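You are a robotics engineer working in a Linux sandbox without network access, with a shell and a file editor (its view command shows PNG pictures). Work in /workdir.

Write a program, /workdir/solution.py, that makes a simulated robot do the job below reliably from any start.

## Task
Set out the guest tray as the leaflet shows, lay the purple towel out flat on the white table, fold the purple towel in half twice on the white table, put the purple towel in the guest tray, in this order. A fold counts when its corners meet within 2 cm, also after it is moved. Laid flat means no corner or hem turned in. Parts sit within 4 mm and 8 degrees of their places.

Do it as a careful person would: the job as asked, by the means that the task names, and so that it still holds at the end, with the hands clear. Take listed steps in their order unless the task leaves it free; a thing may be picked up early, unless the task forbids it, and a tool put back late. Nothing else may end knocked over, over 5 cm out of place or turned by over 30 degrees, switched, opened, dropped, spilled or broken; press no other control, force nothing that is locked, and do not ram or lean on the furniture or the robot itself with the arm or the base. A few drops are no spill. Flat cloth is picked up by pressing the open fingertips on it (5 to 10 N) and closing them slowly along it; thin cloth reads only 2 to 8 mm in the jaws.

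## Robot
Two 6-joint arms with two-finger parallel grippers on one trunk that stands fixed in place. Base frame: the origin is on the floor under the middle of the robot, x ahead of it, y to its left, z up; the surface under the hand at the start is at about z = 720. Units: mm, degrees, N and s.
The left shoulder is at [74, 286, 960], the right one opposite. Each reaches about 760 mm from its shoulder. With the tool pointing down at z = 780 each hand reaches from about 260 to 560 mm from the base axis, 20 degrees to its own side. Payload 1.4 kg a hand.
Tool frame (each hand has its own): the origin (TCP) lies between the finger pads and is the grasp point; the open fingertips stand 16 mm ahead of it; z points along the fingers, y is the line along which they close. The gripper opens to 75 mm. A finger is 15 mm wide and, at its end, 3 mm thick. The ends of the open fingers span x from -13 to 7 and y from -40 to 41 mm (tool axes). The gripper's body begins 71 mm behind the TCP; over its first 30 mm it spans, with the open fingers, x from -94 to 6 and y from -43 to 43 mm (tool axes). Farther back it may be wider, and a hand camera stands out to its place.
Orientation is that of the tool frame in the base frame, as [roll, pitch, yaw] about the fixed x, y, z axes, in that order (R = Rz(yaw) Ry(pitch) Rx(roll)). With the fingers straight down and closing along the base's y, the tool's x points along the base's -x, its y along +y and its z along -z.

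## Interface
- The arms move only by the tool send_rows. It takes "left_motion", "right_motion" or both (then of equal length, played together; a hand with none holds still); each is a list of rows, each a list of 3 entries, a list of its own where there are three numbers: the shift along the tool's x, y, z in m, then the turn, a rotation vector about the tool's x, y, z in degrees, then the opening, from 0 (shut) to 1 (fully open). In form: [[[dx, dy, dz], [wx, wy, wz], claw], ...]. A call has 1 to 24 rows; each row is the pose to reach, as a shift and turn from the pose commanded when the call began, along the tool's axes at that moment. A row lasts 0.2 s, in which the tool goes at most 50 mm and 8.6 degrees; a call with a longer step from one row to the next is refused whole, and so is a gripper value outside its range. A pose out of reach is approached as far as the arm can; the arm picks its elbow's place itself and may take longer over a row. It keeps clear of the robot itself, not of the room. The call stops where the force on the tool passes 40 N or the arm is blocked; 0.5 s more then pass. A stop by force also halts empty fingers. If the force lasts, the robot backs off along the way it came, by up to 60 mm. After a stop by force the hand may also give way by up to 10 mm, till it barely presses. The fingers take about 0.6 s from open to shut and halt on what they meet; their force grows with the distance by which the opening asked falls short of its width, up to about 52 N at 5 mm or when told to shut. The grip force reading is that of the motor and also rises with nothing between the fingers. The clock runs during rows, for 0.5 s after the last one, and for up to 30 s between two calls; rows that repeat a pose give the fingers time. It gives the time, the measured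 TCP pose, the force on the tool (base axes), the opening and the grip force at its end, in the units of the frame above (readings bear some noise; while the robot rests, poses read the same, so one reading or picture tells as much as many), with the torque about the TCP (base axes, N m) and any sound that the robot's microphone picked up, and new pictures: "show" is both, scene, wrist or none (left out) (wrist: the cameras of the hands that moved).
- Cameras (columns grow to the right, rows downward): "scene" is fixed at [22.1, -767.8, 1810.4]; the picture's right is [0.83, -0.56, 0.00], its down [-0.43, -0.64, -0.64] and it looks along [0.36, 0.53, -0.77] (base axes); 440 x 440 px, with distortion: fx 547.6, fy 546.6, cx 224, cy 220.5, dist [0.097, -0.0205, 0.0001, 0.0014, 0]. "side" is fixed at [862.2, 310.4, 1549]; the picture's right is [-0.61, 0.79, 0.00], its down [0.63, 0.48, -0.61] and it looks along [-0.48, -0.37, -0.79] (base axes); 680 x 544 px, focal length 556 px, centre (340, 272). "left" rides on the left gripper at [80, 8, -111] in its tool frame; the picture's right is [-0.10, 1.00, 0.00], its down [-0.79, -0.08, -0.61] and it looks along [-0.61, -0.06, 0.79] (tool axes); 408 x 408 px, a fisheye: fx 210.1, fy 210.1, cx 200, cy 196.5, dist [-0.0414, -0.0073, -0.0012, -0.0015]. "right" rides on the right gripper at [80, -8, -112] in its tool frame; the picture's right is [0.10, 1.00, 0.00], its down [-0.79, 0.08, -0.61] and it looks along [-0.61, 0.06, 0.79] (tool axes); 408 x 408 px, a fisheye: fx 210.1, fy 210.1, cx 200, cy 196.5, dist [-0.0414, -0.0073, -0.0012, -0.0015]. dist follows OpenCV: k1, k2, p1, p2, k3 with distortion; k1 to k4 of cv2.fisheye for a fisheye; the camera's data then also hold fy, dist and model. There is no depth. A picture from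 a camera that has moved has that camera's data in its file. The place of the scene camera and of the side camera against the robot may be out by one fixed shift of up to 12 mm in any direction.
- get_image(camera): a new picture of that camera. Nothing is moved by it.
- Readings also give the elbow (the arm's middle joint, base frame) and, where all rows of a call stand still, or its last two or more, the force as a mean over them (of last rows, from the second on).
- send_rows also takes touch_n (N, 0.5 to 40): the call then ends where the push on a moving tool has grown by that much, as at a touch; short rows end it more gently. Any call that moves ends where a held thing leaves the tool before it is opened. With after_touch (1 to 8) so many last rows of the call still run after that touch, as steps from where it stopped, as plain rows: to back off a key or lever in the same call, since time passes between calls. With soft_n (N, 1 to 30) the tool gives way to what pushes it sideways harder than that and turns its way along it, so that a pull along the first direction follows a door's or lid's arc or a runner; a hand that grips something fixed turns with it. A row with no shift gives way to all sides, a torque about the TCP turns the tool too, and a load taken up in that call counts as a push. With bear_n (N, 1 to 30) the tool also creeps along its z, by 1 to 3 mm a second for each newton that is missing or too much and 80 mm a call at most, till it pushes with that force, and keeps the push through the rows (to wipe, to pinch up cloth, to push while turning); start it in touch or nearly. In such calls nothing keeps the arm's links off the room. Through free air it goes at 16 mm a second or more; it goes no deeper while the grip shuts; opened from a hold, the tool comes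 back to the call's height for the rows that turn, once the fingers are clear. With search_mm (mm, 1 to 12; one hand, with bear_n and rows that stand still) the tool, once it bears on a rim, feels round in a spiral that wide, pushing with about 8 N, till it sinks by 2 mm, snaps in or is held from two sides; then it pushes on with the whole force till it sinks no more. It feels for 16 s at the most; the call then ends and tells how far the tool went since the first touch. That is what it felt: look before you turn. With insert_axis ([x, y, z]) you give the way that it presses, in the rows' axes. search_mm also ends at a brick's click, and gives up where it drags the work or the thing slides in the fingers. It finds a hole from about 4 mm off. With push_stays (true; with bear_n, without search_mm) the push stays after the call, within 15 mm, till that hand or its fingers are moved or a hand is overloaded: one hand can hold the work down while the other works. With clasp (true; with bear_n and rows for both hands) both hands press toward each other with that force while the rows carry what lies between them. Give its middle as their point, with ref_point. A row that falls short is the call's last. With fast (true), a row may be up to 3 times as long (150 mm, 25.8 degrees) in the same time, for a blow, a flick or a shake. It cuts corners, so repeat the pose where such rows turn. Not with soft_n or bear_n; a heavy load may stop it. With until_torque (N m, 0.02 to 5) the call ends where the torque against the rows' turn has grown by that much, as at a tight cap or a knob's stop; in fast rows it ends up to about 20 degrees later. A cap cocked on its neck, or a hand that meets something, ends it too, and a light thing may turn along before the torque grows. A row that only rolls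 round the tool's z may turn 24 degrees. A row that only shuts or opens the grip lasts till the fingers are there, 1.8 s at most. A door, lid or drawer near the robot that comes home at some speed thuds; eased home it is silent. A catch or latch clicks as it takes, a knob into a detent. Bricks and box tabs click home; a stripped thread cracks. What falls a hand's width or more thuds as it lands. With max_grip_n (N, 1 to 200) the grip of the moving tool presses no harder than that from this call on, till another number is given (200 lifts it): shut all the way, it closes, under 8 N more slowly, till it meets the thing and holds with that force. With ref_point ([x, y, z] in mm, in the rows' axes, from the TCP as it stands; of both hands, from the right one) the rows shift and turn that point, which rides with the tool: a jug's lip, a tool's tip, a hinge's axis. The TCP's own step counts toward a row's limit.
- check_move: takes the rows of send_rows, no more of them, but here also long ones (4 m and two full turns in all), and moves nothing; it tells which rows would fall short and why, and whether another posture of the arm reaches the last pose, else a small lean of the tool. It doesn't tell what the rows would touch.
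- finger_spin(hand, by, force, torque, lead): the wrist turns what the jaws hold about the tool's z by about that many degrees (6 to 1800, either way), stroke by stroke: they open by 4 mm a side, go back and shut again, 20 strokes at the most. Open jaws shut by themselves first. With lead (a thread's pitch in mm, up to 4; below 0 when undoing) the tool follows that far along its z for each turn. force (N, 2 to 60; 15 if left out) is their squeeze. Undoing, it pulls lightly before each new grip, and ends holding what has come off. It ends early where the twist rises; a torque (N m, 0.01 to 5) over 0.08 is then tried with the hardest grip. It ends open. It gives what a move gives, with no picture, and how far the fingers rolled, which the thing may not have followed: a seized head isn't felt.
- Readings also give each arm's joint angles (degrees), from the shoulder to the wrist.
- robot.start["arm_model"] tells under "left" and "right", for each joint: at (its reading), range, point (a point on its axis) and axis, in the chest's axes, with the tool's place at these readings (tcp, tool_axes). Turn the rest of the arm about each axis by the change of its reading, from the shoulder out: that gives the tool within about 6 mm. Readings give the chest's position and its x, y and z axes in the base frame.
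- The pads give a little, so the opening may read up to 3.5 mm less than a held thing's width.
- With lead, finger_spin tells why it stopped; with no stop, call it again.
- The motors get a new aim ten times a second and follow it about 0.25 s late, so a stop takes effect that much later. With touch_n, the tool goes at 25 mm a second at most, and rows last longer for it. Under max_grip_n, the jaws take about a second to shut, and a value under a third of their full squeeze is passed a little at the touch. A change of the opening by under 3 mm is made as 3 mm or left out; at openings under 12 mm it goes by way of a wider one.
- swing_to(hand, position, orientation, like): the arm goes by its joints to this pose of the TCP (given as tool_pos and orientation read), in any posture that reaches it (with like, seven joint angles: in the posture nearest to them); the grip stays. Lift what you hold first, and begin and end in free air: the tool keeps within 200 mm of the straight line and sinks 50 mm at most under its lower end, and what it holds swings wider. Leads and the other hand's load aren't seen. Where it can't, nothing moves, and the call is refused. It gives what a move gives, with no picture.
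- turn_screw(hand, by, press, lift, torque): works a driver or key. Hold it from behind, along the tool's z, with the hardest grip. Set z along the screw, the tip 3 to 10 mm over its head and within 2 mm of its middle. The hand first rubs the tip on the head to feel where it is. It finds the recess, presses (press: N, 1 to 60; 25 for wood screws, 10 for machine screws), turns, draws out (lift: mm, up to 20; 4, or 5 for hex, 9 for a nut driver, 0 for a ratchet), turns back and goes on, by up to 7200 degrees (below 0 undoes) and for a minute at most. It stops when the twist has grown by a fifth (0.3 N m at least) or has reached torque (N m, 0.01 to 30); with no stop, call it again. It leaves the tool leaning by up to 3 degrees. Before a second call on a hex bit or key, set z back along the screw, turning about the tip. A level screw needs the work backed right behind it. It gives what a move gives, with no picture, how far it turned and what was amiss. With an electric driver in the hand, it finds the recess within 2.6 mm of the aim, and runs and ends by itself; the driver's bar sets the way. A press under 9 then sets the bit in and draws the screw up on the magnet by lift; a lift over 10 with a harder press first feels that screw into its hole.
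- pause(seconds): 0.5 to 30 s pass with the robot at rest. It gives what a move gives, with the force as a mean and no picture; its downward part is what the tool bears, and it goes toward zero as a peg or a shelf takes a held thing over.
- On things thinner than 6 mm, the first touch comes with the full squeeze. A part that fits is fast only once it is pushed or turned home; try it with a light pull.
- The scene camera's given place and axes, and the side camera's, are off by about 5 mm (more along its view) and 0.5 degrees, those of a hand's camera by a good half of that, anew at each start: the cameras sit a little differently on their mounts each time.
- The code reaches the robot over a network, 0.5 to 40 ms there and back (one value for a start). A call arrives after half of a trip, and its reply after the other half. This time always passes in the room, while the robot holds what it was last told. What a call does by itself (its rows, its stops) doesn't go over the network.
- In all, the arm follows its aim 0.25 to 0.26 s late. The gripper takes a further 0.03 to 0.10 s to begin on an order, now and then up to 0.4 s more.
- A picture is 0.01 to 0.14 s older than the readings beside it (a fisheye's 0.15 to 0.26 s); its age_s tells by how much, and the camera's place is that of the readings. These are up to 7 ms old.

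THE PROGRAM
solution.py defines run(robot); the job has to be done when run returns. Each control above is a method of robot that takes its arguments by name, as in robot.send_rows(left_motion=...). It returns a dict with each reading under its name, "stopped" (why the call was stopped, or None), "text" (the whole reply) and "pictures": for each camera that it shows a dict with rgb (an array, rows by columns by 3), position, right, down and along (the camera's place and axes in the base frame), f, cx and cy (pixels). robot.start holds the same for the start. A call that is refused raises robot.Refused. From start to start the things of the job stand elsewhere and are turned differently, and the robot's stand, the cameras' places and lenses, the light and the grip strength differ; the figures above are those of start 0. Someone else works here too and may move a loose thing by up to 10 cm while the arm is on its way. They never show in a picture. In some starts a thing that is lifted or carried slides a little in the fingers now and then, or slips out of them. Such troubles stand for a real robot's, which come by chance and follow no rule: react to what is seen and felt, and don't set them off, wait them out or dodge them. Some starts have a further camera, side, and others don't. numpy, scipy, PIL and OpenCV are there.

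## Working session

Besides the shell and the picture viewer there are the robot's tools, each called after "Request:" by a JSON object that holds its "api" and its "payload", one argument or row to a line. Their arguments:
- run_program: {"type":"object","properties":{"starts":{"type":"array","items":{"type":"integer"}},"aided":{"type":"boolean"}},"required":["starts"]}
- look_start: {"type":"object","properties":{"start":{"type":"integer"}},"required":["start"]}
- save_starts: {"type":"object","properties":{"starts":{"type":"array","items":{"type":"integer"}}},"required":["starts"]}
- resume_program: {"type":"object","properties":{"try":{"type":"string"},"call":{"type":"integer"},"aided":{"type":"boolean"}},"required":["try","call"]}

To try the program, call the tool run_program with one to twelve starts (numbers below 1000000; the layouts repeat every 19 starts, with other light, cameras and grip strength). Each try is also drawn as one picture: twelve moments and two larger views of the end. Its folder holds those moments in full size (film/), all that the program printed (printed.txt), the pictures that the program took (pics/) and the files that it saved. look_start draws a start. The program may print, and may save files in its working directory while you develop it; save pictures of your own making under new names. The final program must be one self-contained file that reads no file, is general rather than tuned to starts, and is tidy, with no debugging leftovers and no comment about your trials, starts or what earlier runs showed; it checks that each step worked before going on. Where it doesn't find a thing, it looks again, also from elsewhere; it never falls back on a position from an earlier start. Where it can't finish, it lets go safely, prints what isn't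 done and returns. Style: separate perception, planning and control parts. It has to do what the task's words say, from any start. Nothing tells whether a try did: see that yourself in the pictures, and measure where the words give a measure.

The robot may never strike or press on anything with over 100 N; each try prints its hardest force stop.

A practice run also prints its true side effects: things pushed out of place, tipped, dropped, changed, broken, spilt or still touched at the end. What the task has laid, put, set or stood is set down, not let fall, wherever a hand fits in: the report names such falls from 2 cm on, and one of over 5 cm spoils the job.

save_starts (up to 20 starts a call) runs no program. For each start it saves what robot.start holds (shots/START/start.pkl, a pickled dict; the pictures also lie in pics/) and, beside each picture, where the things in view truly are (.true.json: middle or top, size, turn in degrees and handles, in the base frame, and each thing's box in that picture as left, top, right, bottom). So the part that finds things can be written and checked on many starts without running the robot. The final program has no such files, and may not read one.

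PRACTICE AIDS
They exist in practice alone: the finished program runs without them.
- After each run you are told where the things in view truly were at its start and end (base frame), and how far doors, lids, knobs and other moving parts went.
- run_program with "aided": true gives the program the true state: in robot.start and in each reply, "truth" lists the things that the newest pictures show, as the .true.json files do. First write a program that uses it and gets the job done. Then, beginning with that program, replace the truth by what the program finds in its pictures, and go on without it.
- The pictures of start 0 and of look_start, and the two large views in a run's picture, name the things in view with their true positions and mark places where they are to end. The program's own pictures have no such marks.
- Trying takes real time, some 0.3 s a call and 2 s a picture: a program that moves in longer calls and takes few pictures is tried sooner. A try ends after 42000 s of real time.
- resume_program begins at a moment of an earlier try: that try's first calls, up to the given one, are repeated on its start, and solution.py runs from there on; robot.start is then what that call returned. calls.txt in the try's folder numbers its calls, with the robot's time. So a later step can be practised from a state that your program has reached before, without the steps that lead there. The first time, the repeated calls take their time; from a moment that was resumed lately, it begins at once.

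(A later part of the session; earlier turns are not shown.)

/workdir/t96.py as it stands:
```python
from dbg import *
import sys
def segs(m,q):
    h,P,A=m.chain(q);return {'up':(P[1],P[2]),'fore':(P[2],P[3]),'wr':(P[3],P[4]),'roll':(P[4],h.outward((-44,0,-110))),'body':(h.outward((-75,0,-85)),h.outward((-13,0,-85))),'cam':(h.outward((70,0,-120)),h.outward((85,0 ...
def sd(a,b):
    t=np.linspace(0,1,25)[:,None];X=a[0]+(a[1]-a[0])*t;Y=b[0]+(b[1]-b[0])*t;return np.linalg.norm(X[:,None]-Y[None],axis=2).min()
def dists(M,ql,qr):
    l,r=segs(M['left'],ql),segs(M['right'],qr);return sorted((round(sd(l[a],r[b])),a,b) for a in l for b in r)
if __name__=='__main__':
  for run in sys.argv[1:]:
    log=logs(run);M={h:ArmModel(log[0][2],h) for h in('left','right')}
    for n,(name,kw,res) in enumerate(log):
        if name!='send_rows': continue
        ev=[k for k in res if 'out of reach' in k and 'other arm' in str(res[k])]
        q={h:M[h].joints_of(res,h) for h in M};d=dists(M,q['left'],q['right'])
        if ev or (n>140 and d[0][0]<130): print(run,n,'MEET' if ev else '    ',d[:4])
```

```bash
cd /workdir && wc -l src/*.py && cat exp/dev.py
```

```text
    96 src/a_geometry.py
    38 src/b_shapes.py
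    90 src/b_shapes_parts.py
   182 src/c_camera.py
   100 src/d_tray.py
   241 src/e_parts.py
   162 src/f_towel.py
   118 src/g_kinematics.py
    55 src/h_plan.py
   188 src/i0_part_plan.py
   284 src/i_towel_plan.py
   226 src/j_control.py
    90 src/k_scene.py
   331 src/l_parts.py
   294 src/m_towel.py
    28 src/z_run.py
  2523 total
# ---------------------------------------------------------------- development harness
import os, pickle, builtins, traceback, copy
real_run = run
np.set_printoptions(precision=1, suppress=True, linewidth=220)
START = int(os.getcwd().split('start')[-1].split('_')[0]) if 'start' in os.getcwd() else 0
VARIANT = START // 19
_out = open('out.txt', 'w') if 'runs' in os.getcwd() else None
def say(*a): builtins.print(*a, file=_out, flush=True)
def wall():
    open('.t', 'w').write('x'); return os.stat('.t').st_mtime
class Recorder:
    def __init__(s, robot):
        s.robot = robot; s.start = robot.start; s.Refused = robot.Refused; s.truth = {}; s.raw = {}; s.scene = s.frame = s.view = None; s.fv = open('views.pkl', 'wb'); s.n = 0; s.t0 = wall(); s.f = open('log.pkl', 'wb'); s.clock = 0
        s.keep('start', {}, robot.start)
    def keep(s, name, kw, res):
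        for t in res.get('truth', []): s.raw[t['name']] = t
        if s.scene is not None and s.scene.tray is not None and s.frame is None and 'bamboo guest tray' in s.raw:
            t = s.raw['bamboo guest tray']; s.frame = s.scene.tray @ on_floor(t['centre'], t['yaw'] + 90).inverse(); say('frame', s.scene.tray.p - at_height(t['centre'], 0), round(s.frame.yaw, 1))
        for k, t in s.raw.items():
            s.truth[k] = t if s.frame is None else {**t, 'centre': s.frame.outward(t['centre']), 'yaw': t.get('yaw', 0) + s.frame.yaw, **({'own_corners': s.frame.outward(t['own_corners'])} if 'own_corners' in t else {})}
        s.clock = res.get('clock', s.clock); small = dict(res); s.flush_view()
        if name != 'start': small['pictures'] = {k: {**p, 'rgb': cv2.imencode('.jpg', np.asarray(p['rgb']), [cv2.IMWRITE_JPEG_QUALITY, 97, cv2.IMWRITE_JPEG_SAMPLING_FACTOR, cv2.IMWRITE_JPEG_SAMPLING_FACTOR_444])[1].ravel()} for k, p in res.get('pictures', {}).items()}
        pickle.dump((name, kw, small), s.f); s.f.flush(); return res
    def flush_view(s):
        if s.view is not None and s.scene is not None and s.scene.tray is not None:
            n, side, v, hand, tag, truth = s.view
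            pickle.dump(dict(n=n, side=side, camera=(v.camera.p, v.camera.R), mount=(v.mount.p, v.mount.R), opening=v.opening, hand=(hand.p, hand.R), tag=tag, tray=(s.scene.tray.p, s.scene.tray.R), truth=truth), s.fv); s.fv.flush()
        s.view = None
    def __getattr__(s, name):
        def call(**kw):
            s.n += 1
            res = s.keep(name, kw, getattr(s.robot, name)(**kw))
            odd = [f'{k}:{str(v)[:70]}' for k, v in res.items() if ('short' in k or 'sound' in k or 'reach' in k) and v]
            if res.get('stopped') or odd: say(f'   #{s.n} t={s.clock}', (res.get('stopped') or '')[:90], odd or '')
            return res
        return call
    def mark(s, *a): say(f'#{s.n} t={s.clock:.0f} w={wall() - s.t0:.0f}', *a)
    def state(s, body, scene):
        pickle.dump(dict(n=s.n, tray=(scene.tray.p, scene.tray.R), board=(scene.board.p, scene.board.R), truth=s.truth, start={k: v for k, v in s.start.items()},
                         **{a.side: (a.aim.pose.p, a.aim.pose.R, a.aim.opening, a.aim.press, a.aim.slack, a.model.errors, a.model.sightings, a.mount.p, a.mount.R) for a in (body.left, body.right)}), open(f'state{s.n}.pkl', 'wb'))
    def towel(s, tag='', cam=None):
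        if cam: s.get_image(camera=cam)
        if 'purple towel' not in s.truth: return s.mark('STAGE', tag)
        t = s.truth['purple towel']; C = np.array(t['own_corners'])
        s.mark('TOWEL', tag, np.round(C).astype(int).tolist(), 'sides', np.linalg.norm(C - np.roll(C, -1, 0), axis=1).astype(int), 'top', t['top_z'], 'open', t['lies_open']); return C
REC = []
def fmt(a):
    if isinstance(a, (tuple, list)) and any(isinstance(b, np.ndarray) for b in a): return ' '.join(fmt(b) for b in a) + ' |'
    return str(np.round(a).astype(int).tolist()).replace(' ', '') if isinstance(a, np.ndarray) else str(a).replace(', ', ',')
NAMES={'shampoo bottle':'small shampoo bottle','conditioner bottle':'small conditioner bottle','body wash bottle':'small body wash bottle','lotion bottle':'small lotion bottle','soap dish':'china soap dish','soap':'guest soap','jar':'cotton pad jar','lid':'wooden jar lid'}
def trace(*a, truth=False, part=None):
    t = REC[0].truth.get('purple towel') if truth else None; more = ['TRUE', fmt(np.array(t['own_corners'])), t['lies_open']] if t else []
    if part is not None and NAMES[part.name] in REC[0].truth:
        q = REC[0].truth[NAMES[part.name]]; T = REC[0].truth['bamboo guest tray']['centre']; c = at_height(q['centre'], q['foot_top_z'][0])
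        more = ['| err', fmt(part.pose.outward(UP * part.shape.height / 2) - q['centre']), 'seat', fmt(c - at_height(T, 0) - part.seat), 'tilt', q['tilt']]
    REC[0].mark(*[fmt(round(b, 1) if isinstance(b, float) else b) for b in a], *more)
def keep_tags(rec, scene):
    tags = {}; look = scene.look
    def tagged(arm):
        v = look(arm); import sys; f = sys._getframe(2); w = f.f_locals.get('self'); p = f.f_locals.get('wanted') or f.f_locals.get('part') or getattr(w, 'load', None)
        if arm.side == 'right':
            tags[rec.n] = (f.f_code.co_name, p and p.name, v.camera.p, v.camera.R, v.mount.p, v.mount.R, v.opening, arm.pose.p, arm.pose.R, scene.tray.p, dict(rec.truth)); pickle.dump(tags, open('tags.pkl', 'wb'))
        return v
    scene.look = tagged
def begin(robot, teach=('left', 'right')):
    rec = Recorder(robot); REC[:] = [rec]; body = Body(rec); scene = Scene(body); L, R = body.left, body.right
    if rec.truth:
        t = rec.truth['bamboo guest tray']['centre']; scene.tray = on_floor(t); scene.board = scene.tray @ on_floor(BOARD_MIDDLE)
    rec.fake = getattr(type(robot), 'fake', False)
    if rec.fake: scene.sight_tray = lambda arm: True; scene.look = lambda arm: arm.picture()
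    scene.get_ready()
    rec.mark('taught')
    return rec, body, scene, L, R
def resumed(robot, path):
    S = pickle.load(open(path, 'rb')); now = robot.start; rec = Recorder(robot); REC[:] = [rec]; rec.start = S['start']; rec.truth = {**S['truth'], **rec.truth}; rec.fake = False
    body = Body(rec); scene = Scene(body); scene.tray = Pose(*S['tray']); scene.board = Pose(*S['board'])
    for a in (body.left, body.right):
        v = S[a.side]; a.aim = Aim(Pose(v[0], v[1]), v[2], slack=v[4]); a.model.errors, a.model.sightings, a.mount = v[5], v[6], Pose(v[7], v[8])
    body.pause(0.5)
    return rec, body, scene, body.left, body.right
_picture, _scene_init = Arm.picture, Scene.__init__
def picture(arm):
    import sys; v = _picture(arm); f = sys._getframe(1); tag = []
    while f and len(tag) < 5: tag.append(f.f_code.co_name); f = f.f_back
    if REC: REC[0].view = (REC[0].n, arm.side, v, arm.pose, tag, dict(REC[0].truth))
    return v
def scene_init(s, body): _scene_init(s, body); REC[0].scene = s
Arm.picture, Scene.__init__ = picture, scene_init
def whole(robot):
    rec = Recorder(robot); REC[:] = [rec]; rec.fake = getattr(type(robot), 'fake', False)
    if rec.fake: fake_all(rec)
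    real_run(rec); rec.mark('DONE'); rec.flush_view()
def fake_all(rec):
    def ready(scene):
        scene.tray = on_floor(rec.truth['bamboo guest tray']['centre']); scene.board = scene.tray @ on_floor(BOARD_MIDDLE)
    Scene.find_tray = ready; Scene.sight_tray = lambda s, arm: True; Scene.look = lambda s, arm: arm.picture()
    def true(p):
        t = rec.truth[NAMES[p.name]]; return on_floor(t['centre'], t['yaw'] + 90, t['foot_top_z'][0])
    G = globals(); G['locate'] = lambda p, *s: p.pose or true(p); G['fit_part'] = lambda s, p, pose, *a: Sighting(pose, 100, 100, .5)
    TrayWork.on_seat = lambda w, p, pose, *a: norm((pose.p - w.seat_of(p).p)[:2]) < 9; take = TrayWork.take
    def t(w, p, g):
        R = w.arm; jaws = R.jaws
        def j(o, **k): jaws(g.width); R.width = g.width
        R.jaws = j; take(w, p, g); R.jaws = jaws
    TrayWork.take = t
    if os.environ.get('NOPARTS'): TrayWork.set_out = lambda w: None
    seq = []
    def rect(c, hx, hy, h=0, hems=(True, False)): return Outline([np.array(c) + turned(vec(a * hx, b * hy), h) for a, b in ((1, -1), (1, 1), (-1, 1), (-1, -1))], 1, hems)
    def find(*a):
        if not seq:
            p = Workplace(rec.scene.board); C = np.array(rec.truth['purple towel']['own_corners'])[:, :2]
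            seq.extend([Outline(C, 1, (True, False)), rect((p.near + 205, p.middle), 205, 135), rect((394, p.middle), 102, 135), rect((432, p.middle + 90), 102, 135, -43), rect(p.turned, 135, 102, 4, (False, True)),
                        rect((392, p.turned[1]), 68, 102, 0, (False, True)), rect(p.stacked + 25, 68, 102, 38, (False, True)), rect(p.stacked + vec(*eval(os.environ.get('OFF', '0,0'))), 102, 68, p.stacked_heading + float(os.environ.get('DH', 0))), rect(rec.scene.tray.p[:2] + BAY, 102, 68)])
            if C[:2, 0].mean() < p.far - 30: seq.insert(1, rect((p.far - 120, p.middle), 120, 135))
        return seq.pop(0)
    G['find_towel'] = find; ClothSight.edge = ClothSight.stripe = lambda *a, **k: None; ClothSight.corner = lambda s, guess, *a: guess
def run(robot):
    try: globals().get('experiment', whole)(robot)
    except Exception: say('CRASH', *[l.split(', ', 1)[-1][:150] for l in traceback.format_exc().split('\n')[1:] if l.startswith('  File') or not l.startswith(' ')][-6:]); builtins.print('failed, see out.txt')
```

```bash
cd /workdir && cat src/z_run.py && cat build.py && cat dry.py
```

```text
# =============================================================================
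# The job as a whole
# =============================================================================


def run(robot):
    body = Body(robot)
    scene = Scene(body)
    tray, towel = TrayWork(body, scene), TowelWork(body, scene)
    steps = [("finding the tray", scene.get_ready, None),
             ("setting out the tray", tray.set_out, tray.let_go),
             ("laying the towel flat", towel.lay_flat, towel.let_go),
             ("folding the towel twice", towel.fold_twice, towel.let_go),
             ("putting the towel in the tray", towel.put_in_tray, towel.let_go),
             ("checking the tray", tray.set_out, tray.let_go)]
    for done, (name, step, let_go) in enumerate(steps):
        try:
            step()
        except (Trouble, robot.Refused) as trouble:
            print(f"Stopped at {name}: {trouble}. Not done: {', '.join(name for name, _, _ in steps[done:])}.")
            trace("STOPPED", name, trouble)  #dev
            with contextlib.suppress(Trouble, robot.Refused):
                if let_go:
                    let_go()
            return
    print("The tray is set out, and the towel lies folded in it.")
import glob,sys
def source(final=False):
    text=''.join(open(f).read() for f in sorted(glob.glob('/workdir/src/*.py')))
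    return ''.join(l for l in text.splitlines(True) if not(final and l.rstrip().endswith('#dev')))
if __name__=='__main__':
    open('/workdir/lib.py','w').write(source()+'\ndef trace(*a,**k): pass\n')
    if len(sys.argv)>1: open('/workdir/solution.py','w').write(source(True) if sys.argv[1]=='final' else source()+'\n\n'+open('/workdir/exp/dev.py').read()+'\n\n'+open(sys.argv[1]).read())
"""kinematic dry run: python dry.py start [start...]"""
import sys,os,json,glob,pickle,runpy
from lib import *
from t96 import dists
class Refused(Exception): pass
class Fake:
    Refused=Refused;fake=True
    def __init__(s,k):
        s.start=pickle.load(open(f'/workdir/shots/{k%19}/start.pkl','rb'));T={}
        for f in glob.glob(f'/workdir/shots/{k%19}/pics/*.true.json'):
            for t in json.load(open(f))['things']: T[t['name']]=t
        s.start['truth']=list(T.values());s.start['stopped']=None;s.r={k:v for k,v in s.start.items() if k!='truth'};s.m={h:ArmModel(s.start,h) for h in('left','right')}
    def send_rows(s,**kw):
        r=dict(s.r);n=0;Q={h:[s.m[h].joints_of(r,h)] for h in s.m}
        for h in s.m:
            rows=kw.get(h+'_motion')
            if not rows: continue
            n=len(rows);assert n<=24
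            p0=read_pose(r,h);last=Pose();q=s.m[h].joints_of(r,h)
            for d,w,g in rows:
                P=Pose(np.array(d)*1000,turn(w));st=last.step_to(P);assert norm(st[:3])<50 and norm(st[3:])<8.6,st;last=P
                qq=q;q=s.m[h].solve(p0@P,q,s.m[h].chain);assert q is not None,(h,qq,(p0@P).p,d);lim=s.m[h].limits
                Q[h].append(q)
                if (q<lim[:,0]+2).any() or (q>lim[:,1]-2).any(): s.limit(h,q,(p0@P).p)
            P=p0@P;r[h+'_tool_pos']=P.p;r[h+'_orientation']=Rotation.from_matrix(P.R).as_euler('xyz',degrees=True);r[h+'_joint angles']=np.insert(q,2,0);r[h+'_gripper_width']=max(g*75,15.)
        d=min(dists(s.m,Q['left'][min(k,len(Q['left'])-1)],Q['right'][min(k,len(Q['right'])-1)])[0]+(k,) for k in range(0,n+1,2))
        if d[0]<128 and d[1:3]!=('body','body') and os.environ.get('NEAR'): print('   NEAR',round(r['clock']),d,np.round(r['left_tool_pos']),np.round(r['right_tool_pos']))
        r['clock']+=n*.2+.5;s.r=r;return r
    def limit(s,h,q,p):
        if s.r['clock']!=getattr(s,'lc',-1) and getattr(s,'nl',0)<3: print('   LIMIT',round(s.r['clock']),h,q.round(),p.round());s.nl=getattr(s,'nl',0)+1
        s.lc=s.r['clock']
    def check_move(s,**kw): return {'text':''}
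    def pause(s,seconds): return s.r
    def get_image(s,camera): return {'pictures':{camera:s.start['pictures'][camera]}}
for k in map(int,sys.argv[1:]):
    d=f'/workdir/tmp/dry_start{k}';os.makedirs(d,exist_ok=True);os.chdir(d);print('=====',k)
    runpy.run_path('/workdir/solution.py')['run'](Fake(k))
```

```bash
cd /workdir && cat src/a_geometry.py src/j_control.py src/k_scene.py
```

```text
import contextlib
import functools
import math
from dataclasses import dataclass, replace

import cv2
import numpy as np
from scipy import ndimage, optimize
from scipy.spatial.transform import Rotation

# =============================================================================
# Geometry
# =============================================================================

UP = np.array([0.0, 0.0, 1.0])
FINGERS_DOWN = np.diag([-1.0, 1.0, -1.0])


def vec(*values):
    return np.array(values, float)


def norm(v):
    return float(np.linalg.norm(v))


def unit(v):
    return np.asarray(v, float) / max(norm(v), 1e-9)


def at_height(xy, z):
    return vec(xy[0], xy[1], z)


def heading(v):
    return math.degrees(math.atan2(v[1], v[0]))


def direction(degrees):
    return vec(math.cos(math.radians(degrees)), math.sin(math.radians(degrees)))


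def wrap(degrees, period=360.0):
    return (degrees + period / 2) % period - period / 2


def turn(rotation_vector):
    """Rotation matrix of a rotation vector in degrees."""
    return cv2.Rodrigues(np.radians(np.asarray(rotation_vector, float)))[0]


def turn_vector(matrix):
    return Rotation.from_matrix(matrix).as_rotvec(degrees=True)


def hand_axes(yaw=0.0, lean=0.0, towards=None):
    """Fingers down, turned by yaw, their tips then swung by lean to the heading `towards`."""
    way = direction(yaw if towards is None else towards)
    return turn(vec(way[1], -way[0], 0.0) * lean) @ turn([0, 0, yaw]) @ FINGERS_DOWN


class Pose:
    """A rigid frame: place p in mm and axes R as columns."""

    def __init__(self, p=(0.0, 0.0, 0.0), R=None):
        self.p = np.array(p, float)
        self.R = np.eye(3) if R is None else np.array(R, float)

    def __matmul__(self, other):
        return Pose(self.p + self.R @ other.p, self.R @ other.R)

    def inverse(self):
        return Pose(-self.R.T @ self.p, self.R.T)

    def outward(self, points):
        return np.asarray(points, float) @ self.R.T + self.p

    def inward(self, points):
        return (np.asarray(points, float) - self.p) @ self.R

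    def shifted(self, shift):
        return Pose(self.p + shift, self.R)

    def nudged(self, step):
        """Shifted by step[:3] and turned about its own origin by step[3:], in outer axes."""
        return Pose(self.p + step[:3], turn(step[3:]) @ self.R)

    def step_to(self, other):
        return np.r_[other.p - self.p, turn_vector(other.R @ self.R.T)]

    def blend(self, other, share):
        return self.nudged(self.step_to(other) * share)

    @property
    def yaw(self):
        return heading(self.R[:, 0])


# =============================================================================
# Control: moving the true hands through the world
# =============================================================================

MOST_ROWS = 24
JOINT_STEP = vec(7.5, 7.5, 7.5, 7.5, 7.5, 10.0)


class Trouble(Exception):
    """A step did not work."""


def in_steps(starts, waypoints, stride, swing, least=1):
    """Poses for one row each, taking several hands together in straight lines through their waypoints."""
    rows = []
    for goals in waypoints:
        steps = [start.step_to(goal) for start, goal in zip(starts, goals)]
        count = max(least, *[math.ceil(max(norm(step[:3]) / stride, norm(step[3:]) / swing)) for step in steps])
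        rows += [[start.blend(goal, (k + 1) / count) for start, goal in zip(starts, goals)] for k in range(count)]
        starts = goals
    return rows


@dataclass
class Aim:
    """What an arm is told: the pose as its motors read it, the opening, and how hard the fingertips press down.

    `wish` is the true pose that this is meant to bring about, `slack` the side of its friction that each joint
    is on, and `spare` what else its aim needs to be ahead of it.
    """

    pose: Pose
    opening: float
    press: float = 0.0
    wish: Pose = None
    slack: np.ndarray = 0.0
    spare: np.ndarray = 0.0
    rows: int = 1


class Body:
    """The robot's controls, with its latest readings."""

    def __init__(self, robot):
        self.robot = robot
        self.left, self.right = Arm(self, "left"), Arm(self, "right")
        self.take(robot.start)

    def take(self, readings):
        self.readings = readings
        for arm in (self.left, self.right):
            arm.joints = arm.model.joints_of(readings, arm.side)
            arm.width = float(readings[arm.side + "_gripper_width"])
            arm.force = np.array(readings[arm.side + "_force"], float)

    def send(self, aims, **options):
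        """Sends {arm: [aim for each row]}; gives why the call ended early, or None."""
        motions = {arm.side + "_motion": arm.rows_for(own) for arm, own in aims.items()}
        self.take(self.robot.send_rows(**motions, **options))
        ended = self.readings["stopped"] or next((key for key in self.readings if "out of reach" in key), None)
        for arm, own in aims.items():
            arm.aim = own[-1]
            if ended:
                arm.aim = Aim(read_pose(self.readings, arm.side), own[-1].opening)
        return ended

    def move(self, goals, stride=35.0, swing=7.0, rows=1, dwell=0, opening=None, press=None, **options):
        """Takes {arm: [waypoints]} together in straight lines, in at least so many rows, while the opening and
        the press change evenly to the given ones. Gives why that ended early, or None."""
        arms = list(goals)
        count = max(len(own) for own in goals.values())
        waypoints = [[own[min(k, len(own) - 1)] for own in goals.values()] for k in range(count)]
        starts = [arm.stand for arm in arms]
        path = in_steps(starts, waypoints, stride, swing)
        if len(path) < rows:
            path = [[start.blend(goal, (k + 1) / rows) for start, goal in zip(starts, waypoints[-1])] for k in range(rows)]
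        ramp = np.r_[np.arange(1, len(path) + 1) / len(path), np.ones(dwell)]
        path += [path[-1]] * dwell
        wishes = {}
        for k, arm in enumerate(arms):
            openings = arm.aim.opening + (0 if opening is None else opening - arm.aim.opening) * ramp
            presses = arm.aim.press + (0 if press is None else press - arm.aim.press) * ramp
            wishes[arm] = list(zip([poses[k] for poses in path], openings, presses))
        done, ended = 0, None
        while done < len(path) and not ended:
            aims = {arm: [arm.aim] for arm in arms}
            for together in zip(*[arm.aims_for(wishes[arm][done:done + MOST_ROWS]) for arm in arms]):
                parts = in_steps([own[-1].pose for own in aims.values()], [[aim.pose for aim in together]], 48.0, 8.4,
                                 min(max(aim.rows for aim in together), 8))
                if len(aims[arms[0]]) + len(parts) > MOST_ROWS + 1:
                    break
                for k, (own, aim) in enumerate(zip(aims.values(), together)):
                    own += [replace(aim, pose=poses[k]) for poses in parts]
                done += 1
            ended = self.send({arm: own[1:] for arm, own in aims.items()}, **options)
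        return ended

    def settle(self, goals, tolerance=1.0, tries=3, **options):
        """Takes out what the soft joints leave of the way to {arm: pose}."""
        for _ in range(tries):
            off = {arm: [goal] for arm, goal in goals.items() if norm((arm.pose.p - goal.p) * vec(1, 1, 0.5)) > tolerance}
            if off:
                self.move(off, dwell=1, **options)

    def shift(self, arms, shift, **options):
        return self.move({arm: [arm.stand.shifted(shift)] for arm in arms}, **options)

    def jaws(self, arms, opening, **options):
        """Takes the fingers there with the hands at rest."""
        return self.send({arm: [replace(arm.aim, opening=opening)] for arm in arms}, **options)

    def pause(self, seconds):
        self.take(self.robot.pause(seconds=seconds))


class Arm:
    """One arm, spoken to in poses of its true hand in the world."""

    def __init__(self, body, side):
        start = body.robot.start
        self.body, self.side = body, side
        self.model = ArmModel(start, side)
        self.given_mount = read_pose(start, side).inverse() @ camera_pose(start["pictures"][side])
        self.mount = self.given_mount
        self.mount_errors, self.whites = [], []
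        self.joints = self.width = self.force = None
        self.aim = Aim(read_pose(start, side), FULL_OPENING)

    @property
    def pose(self):
        return self.model.true_chain(self.joints)[0]

    @property
    def tip(self):
        return self.pose.outward(UP * FINGERTIP)

    @property
    def stand(self):
        """Where the next move starts. Pressed fingertips stick, so their place tells little about the aim."""
        return self.aim.wish if self.aim.press else self.pose

    def aims_for(self, wishes):
        """Aims that take the true hand from where it is through these (pose, opening, press).

        Each joint keeps the lead that its aim has over it in free air. The lead is changed by what
        friction takes where the joint turns back, and by what the joint gives under the press.
        """
        model, joints, slack, spare = self.model, self.joints, self.aim.slack, self.aim.spare
        if self.aim.press:
            joints = self._joints_for(self.aim.wish, joints)
        else:
            told = model.solve(self.aim.pose, joints, model.chain)
            spare = 0.0 if told is None else told - joints - model.lead(joints, slack, 0.0)
        aims = []
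        for pose, opening, press in wishes:
            before, joints = joints, self._joints_for(pose, joints)
            slack = np.clip(slack + (joints - before) / 0.15, -1, 1)
            told = model.chain(joints + spare + model.lead(joints, slack, press))[0]
            rows = int(np.max(np.abs(joints - before) / JOINT_STEP) + 0.9) or 1
            aims.append(Aim(told, opening, press, pose, slack, spare, rows))
        return aims

    def _joints_for(self, pose, near):
        """Where the arm is too short for the pose, the hand leans outward till it gets there."""
        outward = direction(heading(pose.p - self.model.base))
        for lean in range(0, 50, 2):
            joints = self.model.solve(Pose(pose.p, turn(vec(outward[1], -outward[0], 0) * lean) @ pose.R), near)
            if joints is not None and self.model.to_stops(joints)[2:4].min() > 1.0:
                return joints
        raise Trouble(f"the {self.side} hand can't reach {np.round(pose.p)}")

    def move(self, *waypoints, **options):
        return self.body.move({self: waypoints}, **options)

    def shift(self, shift, **options):
        return self.move(self.stand.shifted(shift), **options)

    def settle(self, goal, **options):
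        self.body.settle({self: goal}, **options)

    def jaws(self, opening, **options):
        return self.body.jaws([self], opening, **options)

    def ease_to(self, goal, tries=4):
        """Comes to a pose finely: each joint arrives the way that it will go on turning when the hand sinks."""
        for _ in range(tries):
            joints = self._joints_for(goal, self.joints)
            higher = self._joints_for(goal.shifted(UP * 3), joints)
            run_up = self.model.true_chain(higher + np.where(higher - joints > 0.01, 0.4, -0.4))[0]
            ended = self.move(run_up, run_up, goal, stride=12, dwell=2)
            trace("  ease", goal.step_to(self.pose) * 10)  #dev
            if norm(self.pose.p - goal.p) > 10:
                ended = ended or "something is in its way"
            if ended or norm((self.pose.p - goal.p)[:2]) < 0.6:
                break
        return ended

    def can_reach(self, *waypoints):
        """Whether the robot would let the hand go through these poses to the last one."""
        aims = self.aims_for([(pose, self.aim.opening, 0.0) for pose in waypoints[-MOST_ROWS:]])
        reply = self.body.robot.check_move(**{self.side + "_motion": self.rows_for(aims)})
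        "short" in reply["text"] and trace("  reach", reply["text"][26:150])  #dev
        return not any("would fall short" in key for key in reply)

    def rows_for(self, aims):
        steps = [self.aim.pose.inverse() @ aim.pose for aim in aims]
        return [[(step.p / 1000).tolist(), turn_vector(step.R).tolist(), float(np.clip(aim.opening / FULL_OPENING, 0, 1))]
                for step, aim in zip(steps, aims)]

    def learn_touch(self, z):
        """The fingertips stand on something of this height."""
        before = self.pose
        self.model.learn_height(self.joints, vec(-6 * np.sign(before.R[2, 0]), 0, FINGERTIP), z)
        self.aim.wish = self.pose @ before.inverse() @ self.stand

    def picture(self):
        picture = self.body.robot.get_image(camera=self.side)["pictures"][self.side]
        return View(picture, self.pose @ self.mount, self.mount, self.width, self.whites)

    def learn_mount(self, view):
        errors = measure_mount(view, self.given_mount)
        if errors is not None:
            self.mount_errors.append(errors)
            self.mount = view.mount = self.given_mount.nudged(np.median(self.mount_errors, axis=0))


# =============================================================================
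# The job: finding the tray, and teaching each arm where it truly is
# =============================================================================

# Places from the tray's middle, heights, yaws and leans; the last two of each hand are spares.
TEACHING_STATIONS = {
    "left": ((-20, 150, 890, -70, 10), (70, 130, 860, -20, 15), (20, 110, 900, 50, 0), (0, 170, 930, -40, 15), (0, 150, 900, 10, 0)),
    "right": ((0, -120, 930, 0, 10), (0, -60, 880, -60, 0), (20, 0, 880, 30, 20), (-30, 130, 880, 80, 25), (0, 0, 940, 0, 0), (0, -80, 900, 45, 10)),
}


class Scene:
    """Where the tray and its board are. Every picture that shows the tray refines the model of its arm."""

    def __init__(self, body):
        self.body = body
        self.tray = self.board = None
        self.bay_taken = False

    def look(self, arm):
        view = arm.picture()
        fit = fit_tray(view, self.tray, vec(3, 3, 3, 0.6, 0.6, 0.6), (5, 3, 2, 2))
        if fit.share < 0.4 and fit.agreeing < 150 and self._find_moved_tray(view):
            return view
        if fit.agreeing > 45 and fit.share > 0.4:
            view.camera = view.camera.nudged(fit.values)
            arm.model.learn(arm.joints, arm.mount, view.camera, fit.information)
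        return view

    def _find_moved_tray(self, view):
        rough = search_tray(view, self.tray.yaw + np.arange(-30.0, 31.0, 5.0))
        if rough is None:
            return False
        fit = fit_tray(view, rough, vec(15, 15, 1, 0.2, 0.2, 4), (10, 7, 5, 3, 2, 2))
        if fit.agreeing < 150 or fit.share < 0.6:
            return False
        tray = view.camera @ view.camera.nudged(fit.values).inverse() @ rough
        self.tray = on_floor(tray.outward(UP * TRAY_TOP), tray.yaw)
        return True

    def sight_tray(self, arm):
        """Teaches an arm that may still be far off; tells whether its picture showed the tray."""
        view = arm.picture()
        arm.learn_mount(view)
        tray = self.tray or search_tray(view)
        if tray is None:
            return False
        for start in (view.camera, match_tray_area(view, tray)):
            view.camera = start
            for reaches in ((12, 9, 7, 5, 3, 2), (4, 3, 2, 2)):
                fit = fit_tray(view, tray, vec(60, 60, 60, 10, 10, 10), reaches)
                view.camera = view.camera.nudged(fit.values)
            if fit.agreeing > 130 and fit.share > 0.55:
                if self.tray is None:
                    self.tray, self.board = tray, tray @ on_floor(BOARD_MIDDLE)
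                arm.model.learn(arm.joints, arm.mount, view.camera, fit.information)
                return True
        return False

    def find_tray(self):
        left, right = self.body.left, self.body.right
        if self.sight_tray(left) or self.sight_tray(right):
            return
        for y in (-200.0, -350.0, -80.0):
            right.move(Pose((380, y, 980), hand_axes()), dwell=2)
            if self.sight_tray(right):
                return
        raise Trouble("the tray isn't found")

    def teach(self, arm):
        """Shows the tray to the hand's camera in several postures."""
        stations, seen = TEACHING_STATIONS[arm.side], 0
        for x, y, z, yaw, lean in stations:
            pose = in_reach(arm.model, self.tray.p + vec(x, y, z), yaw, lean)
            if arm.model.room(pose) > 2:
                arm.move(pose, dwell=2)
                seen += self.sight_tray(arm)
            if seen == len(stations) - 2:
                break
        if seen < 2:
            raise Trouble(f"the {arm.side} hand's camera doesn't show the tray clearly")

    def get_ready(self):
        left = self.body.left
        self.find_tray()
        self.teach(left)
        left.move(in_reach(left.model, (330, max(self.tray.p[1] + 450, 250), 930), 0.0, 10.0))
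        self.teach(self.body.right)
```

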